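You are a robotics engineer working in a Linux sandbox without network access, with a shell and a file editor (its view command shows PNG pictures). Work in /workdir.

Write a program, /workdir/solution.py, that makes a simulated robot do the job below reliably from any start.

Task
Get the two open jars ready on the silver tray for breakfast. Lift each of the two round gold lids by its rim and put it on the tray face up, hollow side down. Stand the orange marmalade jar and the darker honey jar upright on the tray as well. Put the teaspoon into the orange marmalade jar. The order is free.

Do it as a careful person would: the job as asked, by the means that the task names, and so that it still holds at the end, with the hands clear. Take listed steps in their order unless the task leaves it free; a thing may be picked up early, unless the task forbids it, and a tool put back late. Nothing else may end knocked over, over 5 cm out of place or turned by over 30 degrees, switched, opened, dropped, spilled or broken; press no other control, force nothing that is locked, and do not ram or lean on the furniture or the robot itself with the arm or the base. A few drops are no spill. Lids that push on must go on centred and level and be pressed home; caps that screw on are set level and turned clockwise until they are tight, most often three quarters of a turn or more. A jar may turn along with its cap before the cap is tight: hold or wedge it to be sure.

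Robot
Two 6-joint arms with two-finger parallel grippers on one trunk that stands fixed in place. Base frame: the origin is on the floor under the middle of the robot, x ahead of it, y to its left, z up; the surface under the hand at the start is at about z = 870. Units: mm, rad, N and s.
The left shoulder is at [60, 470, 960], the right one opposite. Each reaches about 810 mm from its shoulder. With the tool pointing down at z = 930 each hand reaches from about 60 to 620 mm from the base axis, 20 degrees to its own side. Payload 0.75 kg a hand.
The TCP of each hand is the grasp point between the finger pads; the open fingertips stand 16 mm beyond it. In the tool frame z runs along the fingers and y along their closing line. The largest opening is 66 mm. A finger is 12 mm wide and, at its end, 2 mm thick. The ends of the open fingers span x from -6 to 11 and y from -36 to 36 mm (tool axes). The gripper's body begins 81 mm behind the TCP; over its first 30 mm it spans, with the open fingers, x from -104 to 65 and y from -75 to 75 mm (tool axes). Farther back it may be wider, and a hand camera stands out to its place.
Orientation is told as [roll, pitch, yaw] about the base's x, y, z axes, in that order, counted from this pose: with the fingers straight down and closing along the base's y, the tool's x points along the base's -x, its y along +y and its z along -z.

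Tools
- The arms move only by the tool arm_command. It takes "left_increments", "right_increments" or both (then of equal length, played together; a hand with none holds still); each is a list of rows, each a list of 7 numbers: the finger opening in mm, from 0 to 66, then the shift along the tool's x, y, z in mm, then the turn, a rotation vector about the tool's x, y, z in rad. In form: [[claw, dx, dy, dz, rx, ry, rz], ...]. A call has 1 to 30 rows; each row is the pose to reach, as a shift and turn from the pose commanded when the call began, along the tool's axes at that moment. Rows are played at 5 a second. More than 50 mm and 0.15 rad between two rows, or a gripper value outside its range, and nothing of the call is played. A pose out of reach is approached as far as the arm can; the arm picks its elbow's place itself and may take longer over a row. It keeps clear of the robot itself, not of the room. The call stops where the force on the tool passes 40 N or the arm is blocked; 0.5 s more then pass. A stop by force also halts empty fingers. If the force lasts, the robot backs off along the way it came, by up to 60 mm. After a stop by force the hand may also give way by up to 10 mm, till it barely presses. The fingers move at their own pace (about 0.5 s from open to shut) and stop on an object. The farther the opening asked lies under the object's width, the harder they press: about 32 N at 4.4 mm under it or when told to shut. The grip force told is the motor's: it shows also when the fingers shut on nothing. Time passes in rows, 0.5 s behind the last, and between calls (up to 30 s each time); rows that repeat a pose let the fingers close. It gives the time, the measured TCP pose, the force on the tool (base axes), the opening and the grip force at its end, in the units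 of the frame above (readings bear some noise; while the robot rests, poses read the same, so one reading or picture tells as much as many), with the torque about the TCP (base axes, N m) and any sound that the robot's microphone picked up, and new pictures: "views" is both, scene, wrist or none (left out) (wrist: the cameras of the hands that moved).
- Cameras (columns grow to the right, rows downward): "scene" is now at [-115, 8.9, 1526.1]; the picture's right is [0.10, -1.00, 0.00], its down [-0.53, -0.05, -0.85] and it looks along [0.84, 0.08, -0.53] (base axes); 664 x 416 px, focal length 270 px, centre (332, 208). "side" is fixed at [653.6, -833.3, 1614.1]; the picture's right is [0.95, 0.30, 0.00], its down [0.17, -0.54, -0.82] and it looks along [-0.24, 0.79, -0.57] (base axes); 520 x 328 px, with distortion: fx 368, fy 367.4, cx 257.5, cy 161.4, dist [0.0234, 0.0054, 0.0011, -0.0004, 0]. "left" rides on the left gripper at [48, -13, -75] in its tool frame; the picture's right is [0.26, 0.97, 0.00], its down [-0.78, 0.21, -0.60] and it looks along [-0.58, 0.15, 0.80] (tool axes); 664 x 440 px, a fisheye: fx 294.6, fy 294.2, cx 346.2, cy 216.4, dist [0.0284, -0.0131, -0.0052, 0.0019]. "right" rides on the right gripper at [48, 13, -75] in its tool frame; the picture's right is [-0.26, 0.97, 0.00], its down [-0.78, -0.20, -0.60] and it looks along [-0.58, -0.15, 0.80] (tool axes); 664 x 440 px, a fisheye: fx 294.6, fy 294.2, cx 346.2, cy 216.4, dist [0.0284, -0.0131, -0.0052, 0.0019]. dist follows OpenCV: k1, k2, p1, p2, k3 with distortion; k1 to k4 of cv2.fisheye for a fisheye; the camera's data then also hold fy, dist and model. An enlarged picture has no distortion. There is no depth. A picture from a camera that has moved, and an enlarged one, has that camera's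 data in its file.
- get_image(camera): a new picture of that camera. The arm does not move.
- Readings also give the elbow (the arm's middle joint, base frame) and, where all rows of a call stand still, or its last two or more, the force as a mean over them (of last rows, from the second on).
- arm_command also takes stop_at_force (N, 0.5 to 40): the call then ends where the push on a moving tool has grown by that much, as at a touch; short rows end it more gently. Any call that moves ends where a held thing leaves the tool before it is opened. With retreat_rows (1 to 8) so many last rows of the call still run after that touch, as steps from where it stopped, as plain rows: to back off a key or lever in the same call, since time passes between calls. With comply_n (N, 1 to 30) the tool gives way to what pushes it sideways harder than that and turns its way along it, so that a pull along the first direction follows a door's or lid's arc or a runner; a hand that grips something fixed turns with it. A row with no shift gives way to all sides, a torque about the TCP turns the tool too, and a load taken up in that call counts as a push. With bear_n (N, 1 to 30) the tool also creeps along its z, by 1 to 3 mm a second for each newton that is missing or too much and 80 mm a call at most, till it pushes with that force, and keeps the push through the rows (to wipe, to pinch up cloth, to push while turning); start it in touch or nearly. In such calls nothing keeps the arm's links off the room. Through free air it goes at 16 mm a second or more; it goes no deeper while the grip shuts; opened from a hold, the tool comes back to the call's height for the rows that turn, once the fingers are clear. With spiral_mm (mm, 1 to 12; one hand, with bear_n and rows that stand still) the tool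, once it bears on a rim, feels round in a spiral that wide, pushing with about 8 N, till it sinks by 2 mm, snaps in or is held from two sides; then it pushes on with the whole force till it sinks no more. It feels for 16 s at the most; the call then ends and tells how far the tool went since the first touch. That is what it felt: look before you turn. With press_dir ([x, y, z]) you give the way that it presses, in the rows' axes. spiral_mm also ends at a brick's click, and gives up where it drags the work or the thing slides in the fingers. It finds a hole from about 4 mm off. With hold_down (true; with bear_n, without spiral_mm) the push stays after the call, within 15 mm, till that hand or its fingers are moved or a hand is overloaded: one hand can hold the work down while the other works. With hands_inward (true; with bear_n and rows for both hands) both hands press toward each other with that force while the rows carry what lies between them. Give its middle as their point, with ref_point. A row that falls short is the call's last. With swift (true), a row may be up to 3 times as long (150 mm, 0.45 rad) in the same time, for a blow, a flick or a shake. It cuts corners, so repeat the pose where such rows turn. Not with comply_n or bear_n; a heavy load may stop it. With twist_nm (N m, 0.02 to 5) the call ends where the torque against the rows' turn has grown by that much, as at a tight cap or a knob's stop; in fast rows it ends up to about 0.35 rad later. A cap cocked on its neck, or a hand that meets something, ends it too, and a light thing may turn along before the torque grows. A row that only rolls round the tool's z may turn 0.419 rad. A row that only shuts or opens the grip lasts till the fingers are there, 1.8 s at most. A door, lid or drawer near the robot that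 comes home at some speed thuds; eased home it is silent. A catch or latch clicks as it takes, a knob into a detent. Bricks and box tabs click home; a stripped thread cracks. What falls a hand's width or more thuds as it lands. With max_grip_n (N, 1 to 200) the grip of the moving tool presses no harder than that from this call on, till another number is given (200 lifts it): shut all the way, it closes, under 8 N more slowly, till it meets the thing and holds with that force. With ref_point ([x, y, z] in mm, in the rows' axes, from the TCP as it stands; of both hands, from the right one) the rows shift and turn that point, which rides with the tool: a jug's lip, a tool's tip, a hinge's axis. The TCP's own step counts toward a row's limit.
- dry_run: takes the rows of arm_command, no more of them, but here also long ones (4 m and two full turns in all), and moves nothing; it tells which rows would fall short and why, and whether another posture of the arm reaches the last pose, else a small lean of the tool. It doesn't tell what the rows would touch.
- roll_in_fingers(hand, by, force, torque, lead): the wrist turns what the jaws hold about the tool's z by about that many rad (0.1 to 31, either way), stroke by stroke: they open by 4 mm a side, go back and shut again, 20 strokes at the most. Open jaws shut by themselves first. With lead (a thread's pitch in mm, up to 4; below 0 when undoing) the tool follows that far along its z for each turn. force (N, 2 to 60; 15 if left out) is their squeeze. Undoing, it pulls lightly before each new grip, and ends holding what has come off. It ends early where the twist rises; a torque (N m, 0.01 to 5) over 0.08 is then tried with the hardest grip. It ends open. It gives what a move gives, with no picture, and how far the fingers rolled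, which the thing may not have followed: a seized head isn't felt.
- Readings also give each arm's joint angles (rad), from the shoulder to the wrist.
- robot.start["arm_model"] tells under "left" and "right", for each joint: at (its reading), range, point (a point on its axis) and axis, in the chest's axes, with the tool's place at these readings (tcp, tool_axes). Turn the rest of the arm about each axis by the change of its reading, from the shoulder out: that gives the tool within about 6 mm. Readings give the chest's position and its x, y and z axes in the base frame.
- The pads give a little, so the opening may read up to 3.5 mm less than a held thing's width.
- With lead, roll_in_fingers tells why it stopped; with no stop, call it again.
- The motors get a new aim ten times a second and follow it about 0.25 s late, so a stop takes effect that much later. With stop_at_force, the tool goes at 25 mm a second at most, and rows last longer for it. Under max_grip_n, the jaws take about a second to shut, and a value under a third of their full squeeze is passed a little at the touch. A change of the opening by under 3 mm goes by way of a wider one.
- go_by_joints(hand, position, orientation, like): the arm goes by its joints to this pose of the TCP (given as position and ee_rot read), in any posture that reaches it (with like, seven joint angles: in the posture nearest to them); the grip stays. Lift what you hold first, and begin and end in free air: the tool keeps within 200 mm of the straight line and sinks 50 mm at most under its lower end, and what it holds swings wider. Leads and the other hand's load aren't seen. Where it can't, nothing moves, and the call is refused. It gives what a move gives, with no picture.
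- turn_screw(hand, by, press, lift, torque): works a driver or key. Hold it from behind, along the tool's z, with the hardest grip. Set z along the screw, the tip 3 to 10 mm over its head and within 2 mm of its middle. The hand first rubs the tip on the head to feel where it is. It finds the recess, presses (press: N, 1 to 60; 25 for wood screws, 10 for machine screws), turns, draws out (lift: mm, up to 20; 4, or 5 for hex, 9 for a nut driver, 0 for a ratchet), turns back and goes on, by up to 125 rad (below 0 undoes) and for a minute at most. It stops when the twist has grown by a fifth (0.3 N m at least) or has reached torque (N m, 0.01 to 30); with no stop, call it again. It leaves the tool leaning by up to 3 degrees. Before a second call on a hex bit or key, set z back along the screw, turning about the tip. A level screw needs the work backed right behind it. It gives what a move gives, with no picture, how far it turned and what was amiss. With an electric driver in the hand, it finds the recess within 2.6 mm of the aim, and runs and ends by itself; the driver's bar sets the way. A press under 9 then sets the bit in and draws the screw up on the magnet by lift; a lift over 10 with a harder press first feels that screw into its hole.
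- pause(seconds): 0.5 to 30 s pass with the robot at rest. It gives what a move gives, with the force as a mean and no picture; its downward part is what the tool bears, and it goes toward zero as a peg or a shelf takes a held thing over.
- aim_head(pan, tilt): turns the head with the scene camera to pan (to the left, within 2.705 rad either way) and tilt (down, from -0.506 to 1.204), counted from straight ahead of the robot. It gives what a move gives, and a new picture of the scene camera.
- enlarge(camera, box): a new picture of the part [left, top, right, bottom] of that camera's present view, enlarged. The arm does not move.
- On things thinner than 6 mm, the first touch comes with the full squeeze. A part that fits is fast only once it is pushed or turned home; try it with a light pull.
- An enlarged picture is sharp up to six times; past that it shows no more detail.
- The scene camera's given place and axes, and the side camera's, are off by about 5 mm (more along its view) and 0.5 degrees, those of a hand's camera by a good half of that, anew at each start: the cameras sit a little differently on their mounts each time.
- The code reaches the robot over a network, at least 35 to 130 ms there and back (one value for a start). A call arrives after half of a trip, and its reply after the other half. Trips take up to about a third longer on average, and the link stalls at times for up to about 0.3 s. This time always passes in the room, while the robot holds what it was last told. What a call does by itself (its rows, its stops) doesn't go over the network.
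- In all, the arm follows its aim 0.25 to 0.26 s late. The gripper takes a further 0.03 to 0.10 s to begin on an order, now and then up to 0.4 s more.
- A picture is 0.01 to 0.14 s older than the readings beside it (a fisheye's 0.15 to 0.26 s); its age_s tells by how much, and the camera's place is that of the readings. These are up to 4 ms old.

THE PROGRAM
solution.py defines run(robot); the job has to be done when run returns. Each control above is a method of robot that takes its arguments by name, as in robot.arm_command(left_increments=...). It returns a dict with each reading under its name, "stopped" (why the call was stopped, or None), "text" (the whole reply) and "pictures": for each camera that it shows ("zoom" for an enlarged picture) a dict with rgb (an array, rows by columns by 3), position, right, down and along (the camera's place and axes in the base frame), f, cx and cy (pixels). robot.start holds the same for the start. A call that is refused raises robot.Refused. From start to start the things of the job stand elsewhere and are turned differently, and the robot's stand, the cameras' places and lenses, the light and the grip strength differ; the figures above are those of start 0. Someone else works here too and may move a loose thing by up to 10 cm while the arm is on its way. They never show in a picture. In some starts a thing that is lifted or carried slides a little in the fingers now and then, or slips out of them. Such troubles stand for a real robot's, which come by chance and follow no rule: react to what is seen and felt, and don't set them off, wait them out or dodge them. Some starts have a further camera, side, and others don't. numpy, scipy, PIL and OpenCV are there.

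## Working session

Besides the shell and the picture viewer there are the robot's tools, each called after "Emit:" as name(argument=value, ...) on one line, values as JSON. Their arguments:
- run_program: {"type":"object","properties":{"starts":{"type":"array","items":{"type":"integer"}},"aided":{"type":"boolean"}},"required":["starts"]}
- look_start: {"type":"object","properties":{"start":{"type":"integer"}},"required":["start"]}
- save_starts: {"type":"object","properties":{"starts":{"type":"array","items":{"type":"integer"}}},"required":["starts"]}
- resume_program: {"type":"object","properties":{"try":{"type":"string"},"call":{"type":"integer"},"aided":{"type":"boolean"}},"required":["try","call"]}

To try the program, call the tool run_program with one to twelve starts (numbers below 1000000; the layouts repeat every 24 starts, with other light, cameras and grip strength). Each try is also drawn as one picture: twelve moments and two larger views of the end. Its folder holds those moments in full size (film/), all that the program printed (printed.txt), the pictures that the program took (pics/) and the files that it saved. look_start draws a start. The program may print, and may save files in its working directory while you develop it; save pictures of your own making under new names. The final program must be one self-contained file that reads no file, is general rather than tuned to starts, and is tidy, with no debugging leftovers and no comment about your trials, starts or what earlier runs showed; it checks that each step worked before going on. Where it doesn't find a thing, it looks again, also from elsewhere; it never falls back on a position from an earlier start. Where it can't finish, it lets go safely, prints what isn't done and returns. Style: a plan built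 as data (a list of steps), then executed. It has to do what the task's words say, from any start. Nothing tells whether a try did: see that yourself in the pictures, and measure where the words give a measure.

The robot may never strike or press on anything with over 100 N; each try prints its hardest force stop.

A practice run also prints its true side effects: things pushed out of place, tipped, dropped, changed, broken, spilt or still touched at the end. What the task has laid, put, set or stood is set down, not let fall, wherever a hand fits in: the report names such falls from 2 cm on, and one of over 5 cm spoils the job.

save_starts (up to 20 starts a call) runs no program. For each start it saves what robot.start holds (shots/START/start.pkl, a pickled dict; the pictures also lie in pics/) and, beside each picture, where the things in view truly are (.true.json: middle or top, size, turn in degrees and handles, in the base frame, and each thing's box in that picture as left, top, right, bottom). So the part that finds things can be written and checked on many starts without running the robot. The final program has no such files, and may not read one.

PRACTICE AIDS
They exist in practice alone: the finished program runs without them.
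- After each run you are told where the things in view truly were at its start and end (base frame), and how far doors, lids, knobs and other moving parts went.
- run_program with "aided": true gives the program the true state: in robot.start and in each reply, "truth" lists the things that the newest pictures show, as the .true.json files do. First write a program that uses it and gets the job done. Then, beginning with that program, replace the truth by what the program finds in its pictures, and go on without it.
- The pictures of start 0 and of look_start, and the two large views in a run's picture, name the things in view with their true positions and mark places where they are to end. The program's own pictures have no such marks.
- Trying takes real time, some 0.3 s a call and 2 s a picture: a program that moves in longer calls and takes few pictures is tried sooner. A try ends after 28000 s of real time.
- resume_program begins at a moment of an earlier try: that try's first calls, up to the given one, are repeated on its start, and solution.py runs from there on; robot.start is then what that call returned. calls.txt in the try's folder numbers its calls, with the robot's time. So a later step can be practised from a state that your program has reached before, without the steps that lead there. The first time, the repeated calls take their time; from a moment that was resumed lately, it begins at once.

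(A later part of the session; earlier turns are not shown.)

```bash
cd /workdir && cat src/f_plan.py
```

```text
# ---------------------------------------------------------------- the plan

@dataclass(frozen=True, eq=False)
class Step:
    """One hand takes one thing and sets it down at spot; the teaspoon goes into the marmalade."""
    name: str
    hand: str
    pitch: float
    skew: float = 0.0           # of the tool from the arm's plane
    draw: float = 0.0           # how far a distant jar is drawn in before it is lifted
    spot: np.ndarray = None

    def doubt(self, failed):
        """A cost for having failed in just this way before."""
        return 1.5 * sum((self.name, self.hand, self.pitch, self.skew) == (other.name, other.hand, other.pitch, other.skew)
                         for other in failed)


MOST_TWIST = 2.97
LOOKING_PITCH, DIP_PITCH = np.radians([45, 76])
FINGERTIPS = np.array([3.0, 0.0, 16.0])
JAR_FLOOR, OVER_JAR = 6.0, 140.0
HEAD = np.array([-120.0, 0.0, 1505.0])


def hand_points(opening):
    """Points on the outside of a hand, in the tool frame."""
    fingers = [(3 + front * (6 + 0.3 * back), side * (opening / 2 + 3 + 0.35 * back), 16 - back)
               for back in (0, 20, 45, 70) for front in (-1, 1) for side in (-1, 1)]
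    rail = itertools.product((-30, 30), (-75, -38, 0, 38, 75), (-81, -111))
    brackets = itertools.product((-104, -67, 65), (-35, 0, 35), (-81, -111))
    wrist = [45 * level(angle) - back * UP for angle in np.arange(6) * np.pi / 3 for back in (150, 200)]
    return np.array([*fingers, *rail, *brackets, *wrist], float)


OPEN_HAND, NARROW_HAND = hand_points(OPEN), hand_points(24)


def grasp_pose(step, foot, back=0.0, up=0.0):
    """The tool pose that holds a round thing, or a station on the way to it."""
    height, depth = KINDS[step.name].hold
    centre, axis = foot.place(height * UP), foot.axes[:, 2]
    yaw = bearing(step.hand, centre) + step.skew
    pitch = min(step.pitch, LOOKING_PITCH) if back > 40 else step.pitch
    axes = tool_axes(yaw, pitch - np.arctan2(axis @ level(yaw), axis[2]))
    axes = axes @ about_z(np.arctan((axis @ axes[:, 1]) / (axis @ axes[:, 0])))
    return Pose(centre - depth * axes[:, 2] - back * level(yaw) + up * UP, axes)


def lifted(step, pose, height):
    """Lids go straight up, jars by the elbow alone."""
    return raised(step.hand, pose, height) if KINDS[step.name].glass else pose.shifted(height * UP)


def drawn_in(step, pose):
    return pose.shifted(-step.draw * level(bearing(step.hand, pose.at)))


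def handle_pose(step, spoon, up=0.0):
    """The tool pose that has the spoon's handle between the fingertips and its bowl in the camera's view."""
    point = spoon.place(HANDLE)
    plane = bearing(step.hand, point)
    twist = np.clip(wrap(plane - heading(spoon.axes[:, 0])), -MOST_TWIST, MOST_TWIST)
    axes = tool_axes(plane - twist, step.pitch)
    pose = Pose(point + up * UP - axes @ FINGERTIPS, axes)
    return within_reach(step.hand, pose) if up > 40 else pose


def spoon_in_hand(pivot):
    """The spoon in the tool frame, when its bowl hangs by pivot below the fingertips."""
    axes = FINGERS_DOWN @ about_y(pivot)
    return Pose(FINGERTIPS - axes @ HANDLE, axes)


def dip_pose(hand, side, in_hand, point):
    """The tool pose, fingers nearly level and camera on top, that brings in_hand (tool frame) to point."""
    at = point
    for _ in range(4):
        axes = tool_axes(bearing(hand, at), DIP_PITCH, side * MOST_TWIST)
        at = point - axes @ in_hand
    return Pose(at, axes)


def tray_margin(tray, points):
    """How far the points lie inside the tray's flat floor."""
    return (TRAY_HALF - TRAY_WALL - np.abs(tray.local(points)[..., :2])).min(axis=-1)


def on_tray(scene, name):
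    return tray_margin(scene[TRAY], scene[name].at) > KINDS[name].shape.radius - 5


def room(points, scene, *without):
    """How far each set of points (the last axis but one) stays from the things of the scene."""
    least = np.full(points.shape[:-2], 100.0)
    for name in set(scene) - set(without):
        if name == TRAY:
            aside, top = np.abs(tray_margin(scene[TRAY], points) + TRAY_WALL / 2) - TRAY_WALL / 2, TRAY_HEIGHT
        elif name == SPOON:
            x, y, _ = np.moveaxis(scene[SPOON].local(points), -1, 0)
            aside, top = np.hypot(np.maximum(np.abs(x) - 55, 0), y) - 15, 14.0
        else:
            aside, top = apart(points, scene[name].at) - KINDS[name].shape.radius, KINDS[name].shape.height
        least = np.minimum(least, np.maximum(aside, points[..., 2] - TABLE - top).min(axis=-1))
    return least


def shortfall(value, ample, least):
    """A cost that is 0 where value is ample, rises to 9 where it is the least allowed, and is endless below."""
    return np.where(value < least, np.inf, 9 * (np.maximum(ample - value, 0) / (ample - least)) ** 2)


def strain(hand, wrists):
    """The cost of reaching so far with the wrist (the last axis but one runs over its places)."""
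    return shortfall(-np.linalg.norm(wrists - SHOULDER[hand], axis=-1).max(axis=-1), -540, -597)


def carried(hand, points, foot, spots):
    """Points that ride with a thing, once it has been taken from foot to each of the spots."""
    turns = turn((bearing(hand, spots) - bearing(hand, foot))[:, None] * UP)
    return spots[:, None] + (points - foot) @ turns.transpose(0, 2, 1)


def body_points(step, foot):
    """Points on the hand and the thing: on the way in, and as the thing is carried."""
    kind = KINDS[step.name]
    ring = foot.place(kind.shape.radius * level(np.arange(12) * np.pi / 6))
    poses = [grasp_pose(step, foot, *station) for station in ((0, 0), *kind.approach[1:3])]
    held = np.vstack([poses[0].place(OPEN_HAND), ring, [foot.at]])
    return np.vstack([held, *(pose.place(OPEN_HAND) for pose in poses[1:])]), held + lifted(step, poses[0], kind.lift).at - poses[0].at


def wrist_points(step, foot):
    grasp = grasp_pose(step, foot)
    return np.array([pose.place(WRIST) for pose in (grasp, lifted(step, grasp, KINDS[step.name].lift))])


def taking_cost(step, scene):
    foot = scene[step.name]
    hand = np.vstack([grasp_pose(step, foot, *at).place(OPEN_HAND) for at in ((0, 0), *KINDS[step.name].approach[1:])])
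    cost = strain(step.hand, wrist_points(step, foot)[:1 if step.draw else 2]) + shortfall(room(hand, scene, step.name), 22, 0)
    if step.draw:
        cost += 5 + step.draw / 25 + shortfall(room(body_points(step, drawn_in(step, foot))[0], scene, step.name), 25, 8)
    return float(cost + 5 * abs(step.skew))


def placing_costs(step, scene, spots):
    """The cost of carrying the step's thing from where it is to each of the spots."""
    foot, hand = drawn_in(step, scene[step.name]), step.hand
    costs = strain(hand, carried(hand, wrist_points(step, foot), foot.at, spots)) + 0.003 * apart(spots, foot.at)
    if KINDS[step.name].glass and overtaxed(hand, grasp_pose(step, foot)):
        costs[apart(spots, SHOULDER[hand]) < apart(foot.at, SHOULDER[hand])] = np.inf
    fine = np.isfinite(costs)
    if fine.any():
        standing, flying = body_points(step, foot)
        gap = room(carried(hand, standing, foot.at, spots[fine]), scene, step.name, TRAY)
        gap = np.minimum(gap, room(carried(hand, standing, foot.at, spots[fine]), {TRAY: scene[TRAY]}) + 10)
        for part in np.linspace(0.1, 1, 7):
            midway = carried(hand, flying, foot.at, between(hand, foot.at, spots[fine], part))
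            gap = np.minimum(gap, room(midway, scene, step.name, TRAY) + 14 * (part < 1) + 16 * (not KINDS[step.name].glass))
        costs[fine] += shortfall(gap, 36, 10)
    return costs


def spoon_ways(hand, scene):
    """The steps by which that hand could take the spoon, with their costs."""
    ways = []
    for rank, pitch in ((0, 0), (2, 8), (3, -8), (8, 16)):
        step = Step(SPOON, hand, np.radians(pitch))
        pose = handle_pose(step, scene[SPOON])
        cost = rank + strain(hand, pose.place([WRIST])) + shortfall(room(pose.place(NARROW_HAND), scene, SPOON), 20, -2)
        ways.append((float(cost), step))
    return ways


def dipping_points(hand, part, spots):
    """Where these points of the hand get to as it puts the spoon into a jar at each of the spots."""
    foot = SHOULDER[hand] * [1, 1, 0] + [650, 0, TABLE]
    poses = [dip_pose(hand, side, spoon_in_hand(0).place(TIP), foot + height * UP)
             for side in (-1, 1) for height in (JAR_FLOOR, OVER_JAR)]
    return carried(hand, np.vstack([pose.place(part) for pose in poses]), foot, spots)


def dipping_costs(hand, scene, spots):
    gap = room(dipping_points(hand, OPEN_HAND, spots), scene, SPOON, MARMALADE_JAR)
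    return strain(hand, dipping_points(hand, WRIST, spots)) + shortfall(gap, 25, 3)


def best_dip(scene, failed=()):
    return min(((cost + step.doubt(failed) + dipping_costs(hand, scene, scene[MARMALADE_JAR].at[None])[0], step)
                for hand in HANDS for cost, step in spoon_ways(hand, scene)), key=lambda way: way[0])


def settled(scene):
    """The scene without what is still to be moved onto the tray."""
    return {name: pose for name, pose in scene.items() if name not in TO_MOVE or on_tray(scene, name)}


def tray_spots(name, scene):
    """Spots on the tray and their costs: off the rim, in the head's sight, and the marmalade handy for the spoon."""
    kind, tray = KINDS[name], scene[TRAY]
    spots = tray.place(grid((AHEAD, TRAY_HALF[0], 14), (LEFT, TRAY_HALF[1], 14)))
    costs = shortfall(tray_margin(tray, spots) - kind.shape.radius, 30, 10)
    spots, costs = spots[np.isfinite(costs)], costs[np.isfinite(costs)]
    costs += 0.004 * (130 + (spots - tray.at) @ AHEAD * (-1 if kind.glass else 1))
    behind = level(heading(tray.at - HEAD))
    for other in set(TO_MOVE) & set(settled(scene)) - {name}:
        offsets = scene[other].at - spots
        depth = np.clip(offsets @ behind, -115 * KINDS[other].glass, 115 * kind.glass)
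        costs += 4 * ramp(np.linalg.norm(offsets - depth[:, None] * behind, axis=1), 85, 45)
    if kind is MARMALADE and SPOON in scene:
        rest = settled(scene)
        dips = np.array([dipping_costs(hand, rest, spots) for hand in HANDS])
        takes = np.array([[min(cost for cost, _ in spoon_ways(hand, rest))] for hand in HANDS])
        costs += np.minimum((dips + takes).min(axis=0), 40) + 0.1 * np.minimum(dips.max(axis=0), 10)
    elif kind is HONEY and SPOON in scene and MARMALADE_JAR in settled(scene):
        points = dipping_points(best_dip(settled(scene))[1].hand, OPEN_HAND, scene[MARMALADE_JAR].at[None])
        costs += np.minimum(shortfall(room(points - (spots - tray.at)[:, None], {name: tray}), 25, 3), 40)
    return spots, costs


def counter_spots(name, scene, next_hand):
    """Spots beside the tray where one hand can leave a thing for the other, and their costs."""
    spots = np.array([540.0, 0.0, TABLE]) + grid((AHEAD, 200, 40), (LEFT, 320, 40))
    spots = spots[tray_margin(scene[TRAY], spots) < -TRAY_WALL - KINDS[name].shape.radius - 15]
    return spots, 11 + (np.maximum(apart(spots, SHOULDER[next_hand]) - 580, 0) / 50) ** 2


def ways_to_move(name, scene, failed, hand, spots, spot_costs):
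    """The cheapest steps, with their costs, that take the thing to one of the spots, no two of them close."""
    kind, ways = KINDS[name], []
    for draw, skew, (rank, pitch) in itertools.product((0, 30, 60) if kind.glass else (0,), (0.0, 0.5, -0.5),
                                                       enumerate(kind.pitches)):
        step = Step(name, hand, np.radians(pitch), skew, draw)
        if not draw or overtaxed(hand, grasp_pose(step, scene[name])):
            cost = 0.4 * rank + step.doubt(failed) + taking_cost(step, scene)
            if cost + spot_costs.min() < min((way[0] for way in ways), default=np.inf) + 1:
                costs = cost + spot_costs + placing_costs(step, scene, spots)
                ways += [(costs[k], step, spots[k]) for k in np.flatnonzero(np.isfinite(costs))]
    chosen = []
    for cost, step, spot in sorted(ways, key=lambda way: way[0]):
        if len(chosen) < 4 and all(apart(spot, other.spot) > 55 for _, other in chosen):
            chosen.append((cost, replace(step, spot=spot)))
    return chosen


def ways_to_do(name, scene, failed):
    hands = [hand for hand in HANDS if apart(scene[name].at, SHOULDER[hand]) < 800]
    spots = tray_spots(name, scene)
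    ways = [way for hand in hands for way in ways_to_move(name, scene, failed, hand, *spots)]
    if min((cost for cost, _ in ways), default=np.inf) > 15:
        for hand, other in (HANDS, HANDS[::-1]):
            if hand in hands and apart(scene[name].at, SHOULDER[other]) > 680:
                ways += ways_to_move(name, scene, failed, hand, *counter_spots(name, scene, other))[:2]
    return ways


def make_plan(scene, to_do, failed):
    """A list of steps that does as many of these things as can be done, the spoon last.

    A beam search over the order and the spots: a part of a plan is judged by its own cost
    and by what the rest would cost at best.
    """
    dips = SPOON in to_do and MARMALADE_JAR in scene
    things = frozenset(to_do) - {SPOON}
    if dips and not np.isfinite(best_dip(settled(scene) | {MARMALADE_JAR: scene[MARMALADE_JAR]})[0]):
        things |= {MARMALADE_JAR}
    least = {name: min([cost for cost, _ in ways_to_do(name, scene, failed)] + [15.0]) for name in things}
    beam, endings = [(0.0, [], scene, things)], []
    while beam:
        grown = []
        for total, steps, now, left in beam:
            cost, dip = best_dip(now, failed) if dips and on_tray(now, MARMALADE_JAR) else (np.inf, None)
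            endings.append((total + 200 * len(left) + min(cost, 190), steps + [dip] * bool(np.isfinite(cost))))
            for name in sorted(left):
                if sum(step.name == name for step in steps) < 2:
                    for cost, step in ways_to_do(name, now, failed):
                        then = now | {name: upright(step.spot)}
                        rest = left - {name} if on_tray(then, name) else left
                        outlook = total + cost + sum(2.0 if other == name else least[other] for other in rest)
                        grown.append((outlook, (total + cost, steps + [step], then, rest)))
        beam = []
        for _, entry in sorted(grown, key=lambda pair: pair[0]):
            if len(beam) < 8 and sum(entry[3] == other[3] for other in beam) < 4:
                beam.append(entry)
    return min(endings, key=lambda ending: ending[0])[1]
```

```bash
cd /workdir && cat src/h_do.py
```

```text
# ---------------------------------------------------------------- the steps

def take(hand, step, foot):
    """Closes in on a round thing by sight and grips it; returns its pose."""
    kind = KINDS[step.name]
    for station, span, within in zip(kind.approach[1:], (36, 9, 6), (14, 5, 3)):
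        for _ in range(3):
            hand.go(grasp_pose(step, foot, *station))
            foot = hand.sight(step.name, foot, span)
            if hand.pose.gap(grasp_pose(step, foot, *station))[0] < within:
                break
    hand.go(grasp_pose(step, foot), 6.0)
    LOG('at', 'grasp', hand, grasp_pose(step, foot))
    hand.relax()
    hand.grip(0.0)
    LOG('at', 'gripped', hand, grasp_pose(step, foot))
    hand.check_hold(step.name)
    return foot


def carry(hand, step, foot, spot):
    """Lifts the gripped thing from foot and brings it over the spot."""
    kind = KINDS[step.name]
    grasp = Pose(hand.pose.at, grasp_pose(step, foot).axes)
    hand.load = float(kind.glass)
    if step.draw:
        hand.go(drawn_in(step, grasp), 5.0)
        LOG('at', 'drawn', hand, drawn_in(step, grasp))
    hand.rise(Pose(hand.pose.at + kind.lift * UP, grasp.axes), 10.0)
    LOG('at', 'lifted', hand, lifted(step, grasp, kind.lift))
    LOG('look', hand, 'lifted')
    hand.check_hold(step.name)
    swing = (bearing(hand.hand, spot) - bearing(hand.hand, foot.at)) * UP
    over = lifted(step, grasp.turned(swing, foot.at).shifted(spot - foot.at + TRAY_FLOOR * UP), kind.lift - TRAY_FLOOR)
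    hand.go(over, 15.0)
    LOG('at', 'carried', hand, over)
    LOG('look', hand, 'carried')
    hand.check_hold(step.name)


def set_down(hand, height):
    """Lowers the hand till what it holds stands; that is due when the TCP is at that height."""
    down = hand.pose.shifted((height - hand.pose.at[2]) * UP)
    hand.rise(down.shifted(12 * UP), 8.0)
    hand.touch_down(down.shifted(12 * UP), 40)
    LOG('at', 'down', hand, down)
    LOG('look', hand, 'down')


def back_off(hand, stations):
    """Opens the hand and takes it out through the stations, given as (back, up)."""
    hand.load = 0.0
    if hand.opening != OPEN:
        hand.grip(OPEN)
    start, ahead = hand.pose, level(heading(hand.pose.axes[:, 2]))
    for (back, up), stride in zip(stations, (8.0, 25.0, 25.0)):
        hand.go(within_reach(hand.hand, start.shifted(up * UP - back * ahead)), stride)


def move(hand, step, scene):
    """Takes a jar or a lid to the step's spot, or puts it back if the arm is stopped on the way."""
    approach = KINDS[step.name].approach
    hand.swing(within_reach(hand.hand, grasp_pose(step, scene[step.name], *approach[0])))
    try:
        foot = take(hand, step, scene[step.name])
        grasp = hand.pose
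        try:
            carry(hand, step, foot, step.spot + foot.at - scene[step.name].at)
        except Stopped:
            if hand.holds(step.name):
                hand.go(lifted(step, grasp, KINDS[step.name].lift), 8.0)
            raise
        finally:
            if hand.holds(step.name):
                set_down(hand, grasp.at[2] + TRAY_FLOOR)
    finally:
        back_off(hand, (approach[3], approach[1], approach[0]))


def take_spoon(hand, step, spoon):
    """Pinches the spoon's handle with the fingertips on the counter; returns the tool pose at which it did."""
    for up, span in ((90, 36), (30, 9)):
        hand.go(handle_pose(step, spoon, up))
        spoon = hand.sight_spoon(spoon, span, 12 if up > 50 else 6)
    hand.opening = 24.0
    hand.go(handle_pose(step, spoon, 14), 10.0)
    hand.touch_down(handle_pose(step, spoon, 14), 40)
    grasp = Pose(hand.pose.at, handle_pose(step, spoon).axes)
    hand.grip(0.0)
    LOG('at', 'spoon gripped', hand, handle_pose(step, spoon))
    hand.go(grasp.shifted(30 * UP), 8.0)
    LOG('look', hand, 'spoon lifted')
    hand.check_hold(SPOON)
    return grasp


def lower_spoon(hand, side, held, jar):
    """Takes the spoon down the middle of the jar till its tip is about to touch the floor."""
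    mouth = MARMALADE_SHAPE.height
    for point, height in ((TIP, mouth + 8), (BOWL, mouth), (NECK, JAR_FLOOR + (TIP - NECK)[0])):
        goal = dip_pose(hand.hand, side, held.place(point), jar.place(height * UP))
        hand.go(goal, 10.0)
        LOG('at', 'dip', hand, goal)
        LOG('look', hand, 'dip')
        hand.check_hold(SPOON)
        if hand.pose.gap(goal)[0] > 12:
            raise Trouble("the teaspoon does not go into the jar")


def dip(hand, step, scene):
    """Puts the teaspoon into the marmalade. The hand first looks at the jar from where it will hold the spoon."""
    jar, above = scene[MARMALADE_JAR], handle_pose(step, scene[SPOON], 190)
    side = np.copysign(1, joints_for(hand.hand, above)[5])
    for span in (36, 9):
        lookout = dip_pose(hand.hand, side, spoon_in_hand(step.pitch).place(TIP), jar.place(OVER_JAR * UP))
        hand.swing(lookout)
        jar = hand.sight(MARMALADE_JAR, jar, span)
    hand.grip(7.5)
    empty = hand.look()
    hand.opening = OPEN
    hand.swing(above)
    try:
        grasp = take_spoon(hand, step, scene[SPOON])
        hand.go(within_reach(hand.hand, grasp.shifted(190 * UP)))
        hand.swing(lookout)
        try:
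            lower_spoon(hand, side, hand.sight_held_spoon(empty, step.pitch), jar)
        except Trouble:
            if hand.holds(SPOON):
                hand.go(lookout, 10.0)
                hand.swing(within_reach(hand.hand, grasp.shifted(190 * UP)))
                hand.go(grasp.shifted(8 * UP), 15.0)
                hand.touch_down(grasp.shifted(8 * UP), 24)
            raise
    finally:
        level_hand = hand.pose.axes[2, 2] > -0.7
        back_off(hand, ((45, 15), (70, 70), (80, 140)) if level_hand else ((0, 20), (0, 190)))
        LOG('look', hand, 'spoon left')


# ---------------------------------------------------------------- the job

JOB = (*TO_MOVE, SPOON)
MOST_STEPS = 18


def head_view(robot, pan):
    """The middle band of the head's picture at twice the size."""
    rows, columns = robot.aim_head(pan=pan, tilt=0.76)["pictures"]["scene"]["rgb"].shape[:2]
    boxes = [[left, rows // 4, left + columns // 2, rows // 4 + rows // 2] for left in (0, columns // 2)]
    halves = [robot.enlarge(camera="scene", box=box)["pictures"]["zoom"] for box in boxes]
    return View({**halves[0], "rgb": np.hstack([half["rgb"] for half in halves])})


def views_of_counter(robot, hands):
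    for pan in (0.0, 0.35, -0.35):
        yield head_view(robot, pan)
    for hand in hands.values():
        yield from hand.look_around()


def survey(robot, hands, dipped):
    """Where things are now; looks from more and more places till all are found."""
    scene = {}
    for view in views_of_counter(robot, hands):
        scene = completed(scene, search(view, dipped))
        if all(name in scene for name in (TRAY, *JOB)):
            break
        LOG('NOTE missing', [name for name in (TRAY, *JOB) if name not in scene])
    return scene


def is_done(scene, name):
    if name == SPOON:
        return SPOON in scene and MARMALADE_JAR in scene and apart(scene[SPOON].at, scene[MARMALADE_JAR].at) < 30
    return name in scene and TRAY in scene and on_tray(scene, name)


def as_expected(scene, expected):
    return all(name in scene and name in expected and apart(scene[name].at, expected[name].at) < 20 for name in (TRAY, *JOB))


def run(robot):
    hands = {side: Hand(robot, side) for side in HANDS}
    scene, plan, failed, dipped = {}, [], [], False
    for steps_left in range(MOST_STEPS, -1, -1):
        step = None
        try:
            for hand in hands.values():
                hand.park()
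            expected, scene = scene, named_like(survey(robot, hands, dipped), scene)
            LOG('scene', scene)
            to_do = [name for name in JOB if name in scene and not is_done(scene, name)]
            if not (to_do and TRAY in scene and steps_left):
                break
            if not plan or not as_expected(scene, expected):
                plan = make_plan({name: pose for name, pose in scene.items() if name != SPOON or name in to_do}, to_do, failed)
            if not plan:
                break
            step = plan.pop(0)
            LOG('step', step)
            if not hands[step.hand].mount:
                hands[step.hand].look_around()
            if step.name == SPOON:
                dipped = True
                dip(hands[step.hand], step, scene)
            else:
                move(hands[step.hand], step, scene)
                scene[step.name] = upright(step.spot)
        except (Trouble, robot.Refused) as trouble:
            LOG('TROUBLE', trouble)
            plan, failed = [], failed + [step] * bool(step)
    missing = [name + ("" if name in scene else " (not found)") for name in JOB if not is_done(scene, name)]
    print("Not done: " + ", ".join(missing) if missing else "Lids and jars are on the tray, the teaspoon is in the marmalade.")
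```

```bash
cd /workdir && cat src/c_view.py src/d_shapes.py
```

```text
# ---------------------------------------------------------------- pictures

class View:
    """A picture together with the camera that took it."""

    def __init__(self, picture, pose=None):
        self.rgb = picture["rgb"].astype(np.float32)
        self.size = np.array(self.rgb.shape[1::-1])
        self.focal = np.array([picture["f"], picture.get("fy", picture["f"])])
        self.middle = np.array([picture["cx"], picture["cy"]])
        self.model, self.dist = picture.get("model"), picture.get("dist")
        axes = np.stack([picture["right"], picture["down"], picture["along"]], axis=1)
        self.pose = pose or Pose(np.array(picture["position"], float), Rotation.from_matrix(axes).as_matrix())
        self.usable = np.ones(self.rgb.shape[:2], np.float32)
        if self.model == "fisheye":
            self.usable = cv2.erode((self.rgb.max(axis=2) > 8).astype(np.float32), np.ones((5, 5)))

    def pixels(self, points):
        seen = self.pose.local(points)
        off = np.maximum(np.hypot(seen[..., 0], seen[..., 1]), 1e-9)
        angle = np.minimum(np.arctan2(off, seen[..., 2]), 1.45)
        if self.model == "fisheye":
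            radius = angle * np.polyval([*self.dist[::-1], 1.0], angle ** 2)
        else:
            radius = np.tan(angle)
            if self.model == "radial":
                radius = radius * np.polyval([*self.dist[1::-1], 1.0], np.minimum(radius, 1.5) ** 2)
        return self.middle + self.focal * seen[..., :2] * (radius / off)[..., None]

    def scale(self, point):
        """Pixels per mm at that point."""
        return self.focal[0] / np.linalg.norm(point - self.pose.at)

    def shows(self, point, margin=0):
        pixel = self.pixels(point)
        return bool(np.all(pixel >= margin) and np.all(pixel < self.size - margin))


def sample(image, pixels):
    """Values at pixels (rows x columns x 2); zero outside the picture."""
    return cv2.remap(image, pixels.astype(np.float32), None, cv2.INTER_LINEAR)


def blurred(image, sigma):
    return cv2.GaussianBlur(image, (0, 0), sigma)


def slopes(image):
    return cv2.Sobel(image, cv2.CV_32F, 1, 0, scale=0.125), cv2.Sobel(image, cv2.CV_32F, 0, 1, scale=0.125)


def disc(radius):
    return cv2.getStructuringElement(cv2.MORPH_ELLIPSE, (2 * int(radius) + 1,) * 2)


def ramp(values, low, high):
    return np.clip((values - low) / (high - low), 0, 1).astype(np.float32)


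def in_picture(view, points, outward):
    """Pixels of outline points and the outline's normals there."""
    pixels = view.pixels(points)
    return pixels, unit(view.pixels(points + 0.2 * outward) - pixels)


def seek(view, mask, outline, pose, shifts, blur):
    """Of the shifted poses, the one whose outline lies best on the mask's edge, with its score."""
    points, outward = outline(pose, view.pose.at)
    normals = in_picture(view, points, outward)[1]
    slope_x, slope_y = (s * view.usable for s in slopes(blurred(mask, blur)))
    pixels = view.pixels(points + shifts[:, None])
    fall = -(sample(slope_x, pixels) * normals[:, 0] + sample(slope_y, pixels) * normals[:, 1])
    scores = fall.mean(axis=1) * blur * 2.5
    return pose.shifted(shifts[scores.argmax()]), scores.max()


def match(view, mask, pattern, poses, shifts):
    """Of the poses, each with all the shifts, the one whose pattern agrees best with the mask, with its score."""
    points, weights = pattern
    scores = np.array([sample(mask, view.pixels(pose.place(points) + shifts[:, None])) @ weights for pose in poses])
    which, shift = np.unravel_index(scores.argmax(), scores.shape)
    return poses[which].shifted(shifts[shift]), scores.max()


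@dataclass
class Fit:
    pose: Pose
    support: float      # the part of the visible outline that lies on an edge
    visible: float      # the part of the outline that the picture shows


def fit(view, mask, outline, start, expected, pivot, spread, reach=6.0, swell=0.0):
    """Moves a rigid outline from start onto the mask's edge.

    spread holds the standard deviations of its shift and its turn about pivot from the expected
    pose; reach and swell (by how much the mask is wider than the thing) are in pixels.
    """
    pose, spread = start, np.maximum(np.asarray(spread, float), 1e-5)
    for width in (reach / 2, reach / 3, reach / 5, 0.9, 0.7):
        width = max(width, 0.7)
        points, outward = outline(pose, view.pose.at)
        pixels, normals = in_picture(view, points, outward)
        motions = [np.broadcast_to(axis, points.shape) for axis in np.eye(3)]
        motions += [np.cross(axis, points - pivot) for axis in np.eye(3)]
        jacobian = np.stack([((view.pixels(points + 1e-3 * m) - pixels) * normals).sum(1) * 1e3 for m in motions], 1)
        offsets = np.arange(-np.ceil(3.5 * width), np.ceil(3.5 * width) + 0.1, 0.5)
        probes = pixels[:, None] + (offsets + swell)[:, None] * normals[:, None]
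        usable = sample(view.usable, probes).min(axis=1) > 0.99
        fall = np.maximum(-np.gradient(sample(mask, probes), axis=1), 0) * usable[:, None]
        rotation = turn_of(pose.axes @ expected.axes.T)
        so_far = np.r_[pose.at - expected.turned(rotation, pivot).at, rotation]
        step, weight = np.zeros(6), np.zeros(len(points))
        for _ in range(6):
            near = fall * np.exp(-0.5 * ((offsets - (jacobian @ step)[:, None]) / width) ** 2)
            total = near.sum(axis=1) + 1e-6
            wanted, weight = near @ offsets / total, total / (total + 0.3)
            weighted = jacobian.T * weight * (30 / len(points) / width ** 2)
            step = np.linalg.solve(weighted @ jacobian + np.diag(spread ** -2), weighted @ wanted - so_far / spread ** 2)
        pose = pose.turned(step[3:], pivot).shifted(step[:3])
    return Fit(pose, float((weight > 0.35).sum() / max(usable.sum(), 1)), float(usable.mean()))


def grid(*spans):
    """All shifts on a grid; each span is (direction, half length, step)."""
    lines = [np.outer(np.arange(-np.floor(half / step), np.floor(half / step) + 1) * step, way) for way, half, step in spans]
    return np.array([sum(parts) for parts in itertools.product(*lines)])


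def curve_outline(points, tangents, eye):
    """Outline of a curve that runs anticlockwise round a thing as seen from eye."""
    return points, unit(np.cross(tangents, eye - points))


# ---------------------------------------------------------------- the shapes of things

def along(line, spacing):
    """Evenly spaced points on a polyline."""
    lengths = np.r_[0, np.cumsum(np.linalg.norm(np.diff(line, axis=0), axis=1))]
    places = np.arange(spacing / 2, lengths[-1], spacing)
    return np.stack([np.interp(places, lengths, column) for column in line.T], axis=1)


class Round:
    """A solid of revolution, given by (radius, height) from its foot to its top."""

    def __init__(self, profile):
        self.profile = np.array([(0, profile[0][1]), *profile, (0, profile[-1][1])], float)
        self.radius, self.height = self.profile.max(axis=0)
        self.rings = np.vstack([along(self.profile[1:-1], 2.0), profile])
        core = grid((AHEAD, 0.6 * self.radius, 0.3 * self.radius), (LEFT, 0.6 * self.radius, 0.6 * self.radius))
        self.core = np.vstack([core + UP * part * self.height for part in (0.2, 0.45, 0.7)])

    def outline(self, pose, eye):
        seen_from = pose.local(eye)
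        low, high = self.profile[:-1], self.profile[1:]
        outward, upward = (high - low)[:, 1], (low - high)[:, 0]
        facing = outward * low[:, 0] + upward * (low[:, 1] - seen_from[2])
        grazing = np.arccos(np.clip(facing / np.maximum(outward * np.hypot(*seen_from[:2]), 1e-6), -1, 1))
        path = np.vstack([np.linspace((*corner, a), (*corner, b), 16)
                          for corner, a, b in zip(high, grazing, grazing[1:])])
        radius, height, angle = path.T
        half = np.stack([radius * np.cos(angle), radius * np.sin(angle), height], axis=1)
        line = along(np.vstack([half, half[::-1] * [1, -1, 1]]), 2.0) @ about_z(heading(seen_from)).T
        rays = line - seen_from
        crossing = (self.rings[:, 1] - seen_from[2]) / np.where(np.abs(rays[:, 2:]) < 1e-3, 1e-3, rays[:, 2:])
        off_axis = np.linalg.norm(seen_from[:2] + crossing[..., None] * rays[:, None, :2], axis=2)
        free = (off_axis > self.rings[:, 0] - 0.3).all(axis=1)
        tangents = np.roll(line, -1, axis=0) - np.roll(line, 1, axis=0)
        return curve_outline(pose.place(line[free]), tangents[free] @ pose.axes.T, eye)


def spoon_pattern():
    """Points on the teaspoon (weights above 0) and round it (below 0); x runs toward the bowl."""
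    way, half, height = np.array([(-70, 3, 2), (-66, 4.7, 2), (-35, 4, 2), (-15, 3.3, 5), (5, 2.7, 9), (18, 2.6, 11),
                                  (28, 9.5, 10), (43, 14.5, 9), (58, 12.3, 10), (70, 2, 11)]).T
    x = np.arange(-68.0, 69.0, 4.0)
    half, z = np.interp(x, way, half), np.interp(x, way, height)
    on = np.vstack([np.stack([x, part * half, z], axis=1) for part in (-0.7, 0, 0.7)])
    beside = np.vstack([np.stack([x, side * (half + 6), z], axis=1) for side in (-1, 1)])
    beyond = np.array([(side * end, y, 6.5 + 4.5 * side) for side in (-1, 1) for end in (74, 77, 80) for y in (-3, 3)])
    off = np.vstack([beside, beyond])
    return np.vstack([on, off]), np.r_[np.full(len(on), 1 / len(on)), np.full(len(off), -1 / len(off))]


def tray_pattern():
    """Points on the tray's rim (weights above 0) and to both sides of it (below 0)."""
    corners = np.array([(1, 1), (-1, 1), (-1, -1), (1, -1), (1, 1)])
    rims = [along(np.c_[corners * (TRAY_HALF - inset), np.full(5, 3)], 20.0) for inset in (0, 12, 38, -24)]
    weights = [np.full(len(rim), sign * 0.5 / len(rim)) for rim, sign in zip(rims, (1, 1, -1, -1))]
    return np.vstack(rims), np.concatenate(weights)


TRAY_HALF, TRAY_HEIGHT, TRAY_WALL, TRAY_FLOOR = np.array([195.0, 135.0]), 18.0, 17.0, 4.0
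TRAY_PATTERN, SPOON_PATTERN = tray_pattern(), spoon_pattern()
HANDLE, NECK, BOWL, TIP = np.array([(-43.0, 0, 0), (20, 0, 9), (43, 0, 9), (70, 0, 11)])
CUP_SHAPE = Round([(27, 0), (39, 138)])
LID_SHAPE = Round([(28.9, 0), (28.9, 12), (28.3, 13.4), (27, 14)])
MARMALADE_SHAPE = Round([(31, 0), (34.5, 2), (36, 6), (36, 69), (34.5, 75), (28, 85), (29, 87), (27.4, 89.5),
                         (27.4, 95), (28, 97), (28, 100), (27, 103)])
HONEY_SHAPE = Round([(30, 0), (33.5, 2), (35, 6), (35, 62), (33.5, 68), (27, 78), (28.2, 80), (26.2, 82.5),
                     (26.2, 88), (26.8, 90), (26.8, 93), (26, 96)])


def finger_outline(opening):
    """The edges of the two fingertips as the hand's camera sees them."""
    edge = np.array([(11.3, 7.6, 0), (8.3, 0, 16), (-2.0, 0, 16), (-10.5, 2.1, -10)]) + (0, opening / 2, 0)
    parts = np.linspace(0.15, 0.85, 10)[:, None]
    points = np.vstack([a + parts * (b - a) for a, b in zip(edge, edge[1:])])
    tangents = np.repeat(np.diff(edge, axis=0), len(parts), axis=0)
    points, tangents = np.vstack([points, points * [1, -1, 1]]), np.vstack([tangents, tangents * [-1, 1, -1]])
    return lambda pose, eye: curve_outline(pose.place(points), tangents @ pose.axes.T, eye)


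# ---------------------------------------------------------------- telling things from the counter

def balanced(view, centre):
    """The picture with its colours divided by that of the counter around centre."""
    ring = grid(((1, 0, 0), 160, 10), ((0, 1, 0), 160, 10)) + (centre[0], centre[1], TABLE)
    colours = sample(view.rgb, view.pixels(ring)[None])[0]
    light = colours.mean(axis=1)
    plain = (light > 0.6 * np.percentile(light, 95)) & (np.ptp(colours, axis=1) < 0.4 * light)
    return view.rgb / (np.median(colours[plain], axis=0) if plain.any() else np.full(3, 140, np.float32))


def warmth(colours):
    """Near 0 for the counter and for steel, over 0.3 for gold, orange and red."""
    return (colours[..., 0] - colours[..., 2]) / (colours[..., 0] + colours[..., 2] + 0.12)


def edginess(colours):
    """Relative change of colour from pixel to pixel."""
    smooth = blurred(colours, 0.6)
    slope_x, slope_y = slopes(smooth)
    return np.sqrt((slope_x ** 2 + slope_y ** 2).mean(axis=2)) / (0.5 + 0.5 * smooth.mean(axis=2))


def yellowness(colours):
    """Of a warm colour: 0 for red, 1 for yellow."""
    return (colours[..., 1] - colours[..., 2]) / np.maximum(colours[..., 0] - colours[..., 2], 0.02)


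def gold(colours):
    return ramp(warmth(colours), 0.08, 0.32) * ramp(yellowness(colours), 0.45, 0.58)


def orange(colours):
    tint = ramp(-np.abs(yellowness(colours) - 0.35), -0.2, -0.13)
    return ramp(warmth(colours), 0.2, 0.35) * tint * ramp(colours[..., 0], 0.55, 0.75)


def amber(colours):
    return ramp(warmth(colours), 0.12, 0.25) * ramp(yellowness(colours), 0.55, 0.4) * ramp(colours[..., 0], 0.8, 0.6)


def scarlet(colours):
    return ramp(warmth(colours), 0.35, 0.55) * ramp(yellowness(colours), 0.22, 0.14)


def solid_mask(colours, gap):
    """Whatever is coloured or has sharp edges, with gaps of that many pixels closed."""
    mask = np.maximum(ramp(warmth(colours), 0.1, 0.35), ramp(edginess(colours), 0.02, 0.07))
    return cv2.morphologyEx(mask, cv2.MORPH_CLOSE, disc(gap))


def steel_mask(colours):
    """Cutlery mirrors the room in sharp, colourless streaks."""
    streaks = np.maximum(ramp(edginess(colours), 0.03, 0.16), ramp(colours.mean(axis=2), 1.2, 1.5))
    return cv2.morphologyEx(streaks, cv2.MORPH_CLOSE, disc(2)) * ramp(-warmth(colours), -0.3, -0.15)


def changed(before, after):
    """What the later view shows that the earlier one does not, give or take a few pixels."""
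    old, new = blurred(before.rgb, 1.0), blurred(after.rgb, 1.0)
    old *= np.median((new + 1) / (old + 1), axis=(0, 1))
    excess = np.maximum(cv2.erode(old, disc(3)) - new, new - cv2.dilate(old, disc(3))).max(axis=2)
    return cv2.morphologyEx(ramp(excess / (old.mean(axis=2) + 30), 0.04, 0.15), cv2.MORPH_CLOSE, disc(4))


def finger_mask(view):
    grey = view.rgb.mean(axis=2)
    return ramp(-grey / np.percentile(grey[60:200, 220:460], 75), -0.95, -0.2)
```

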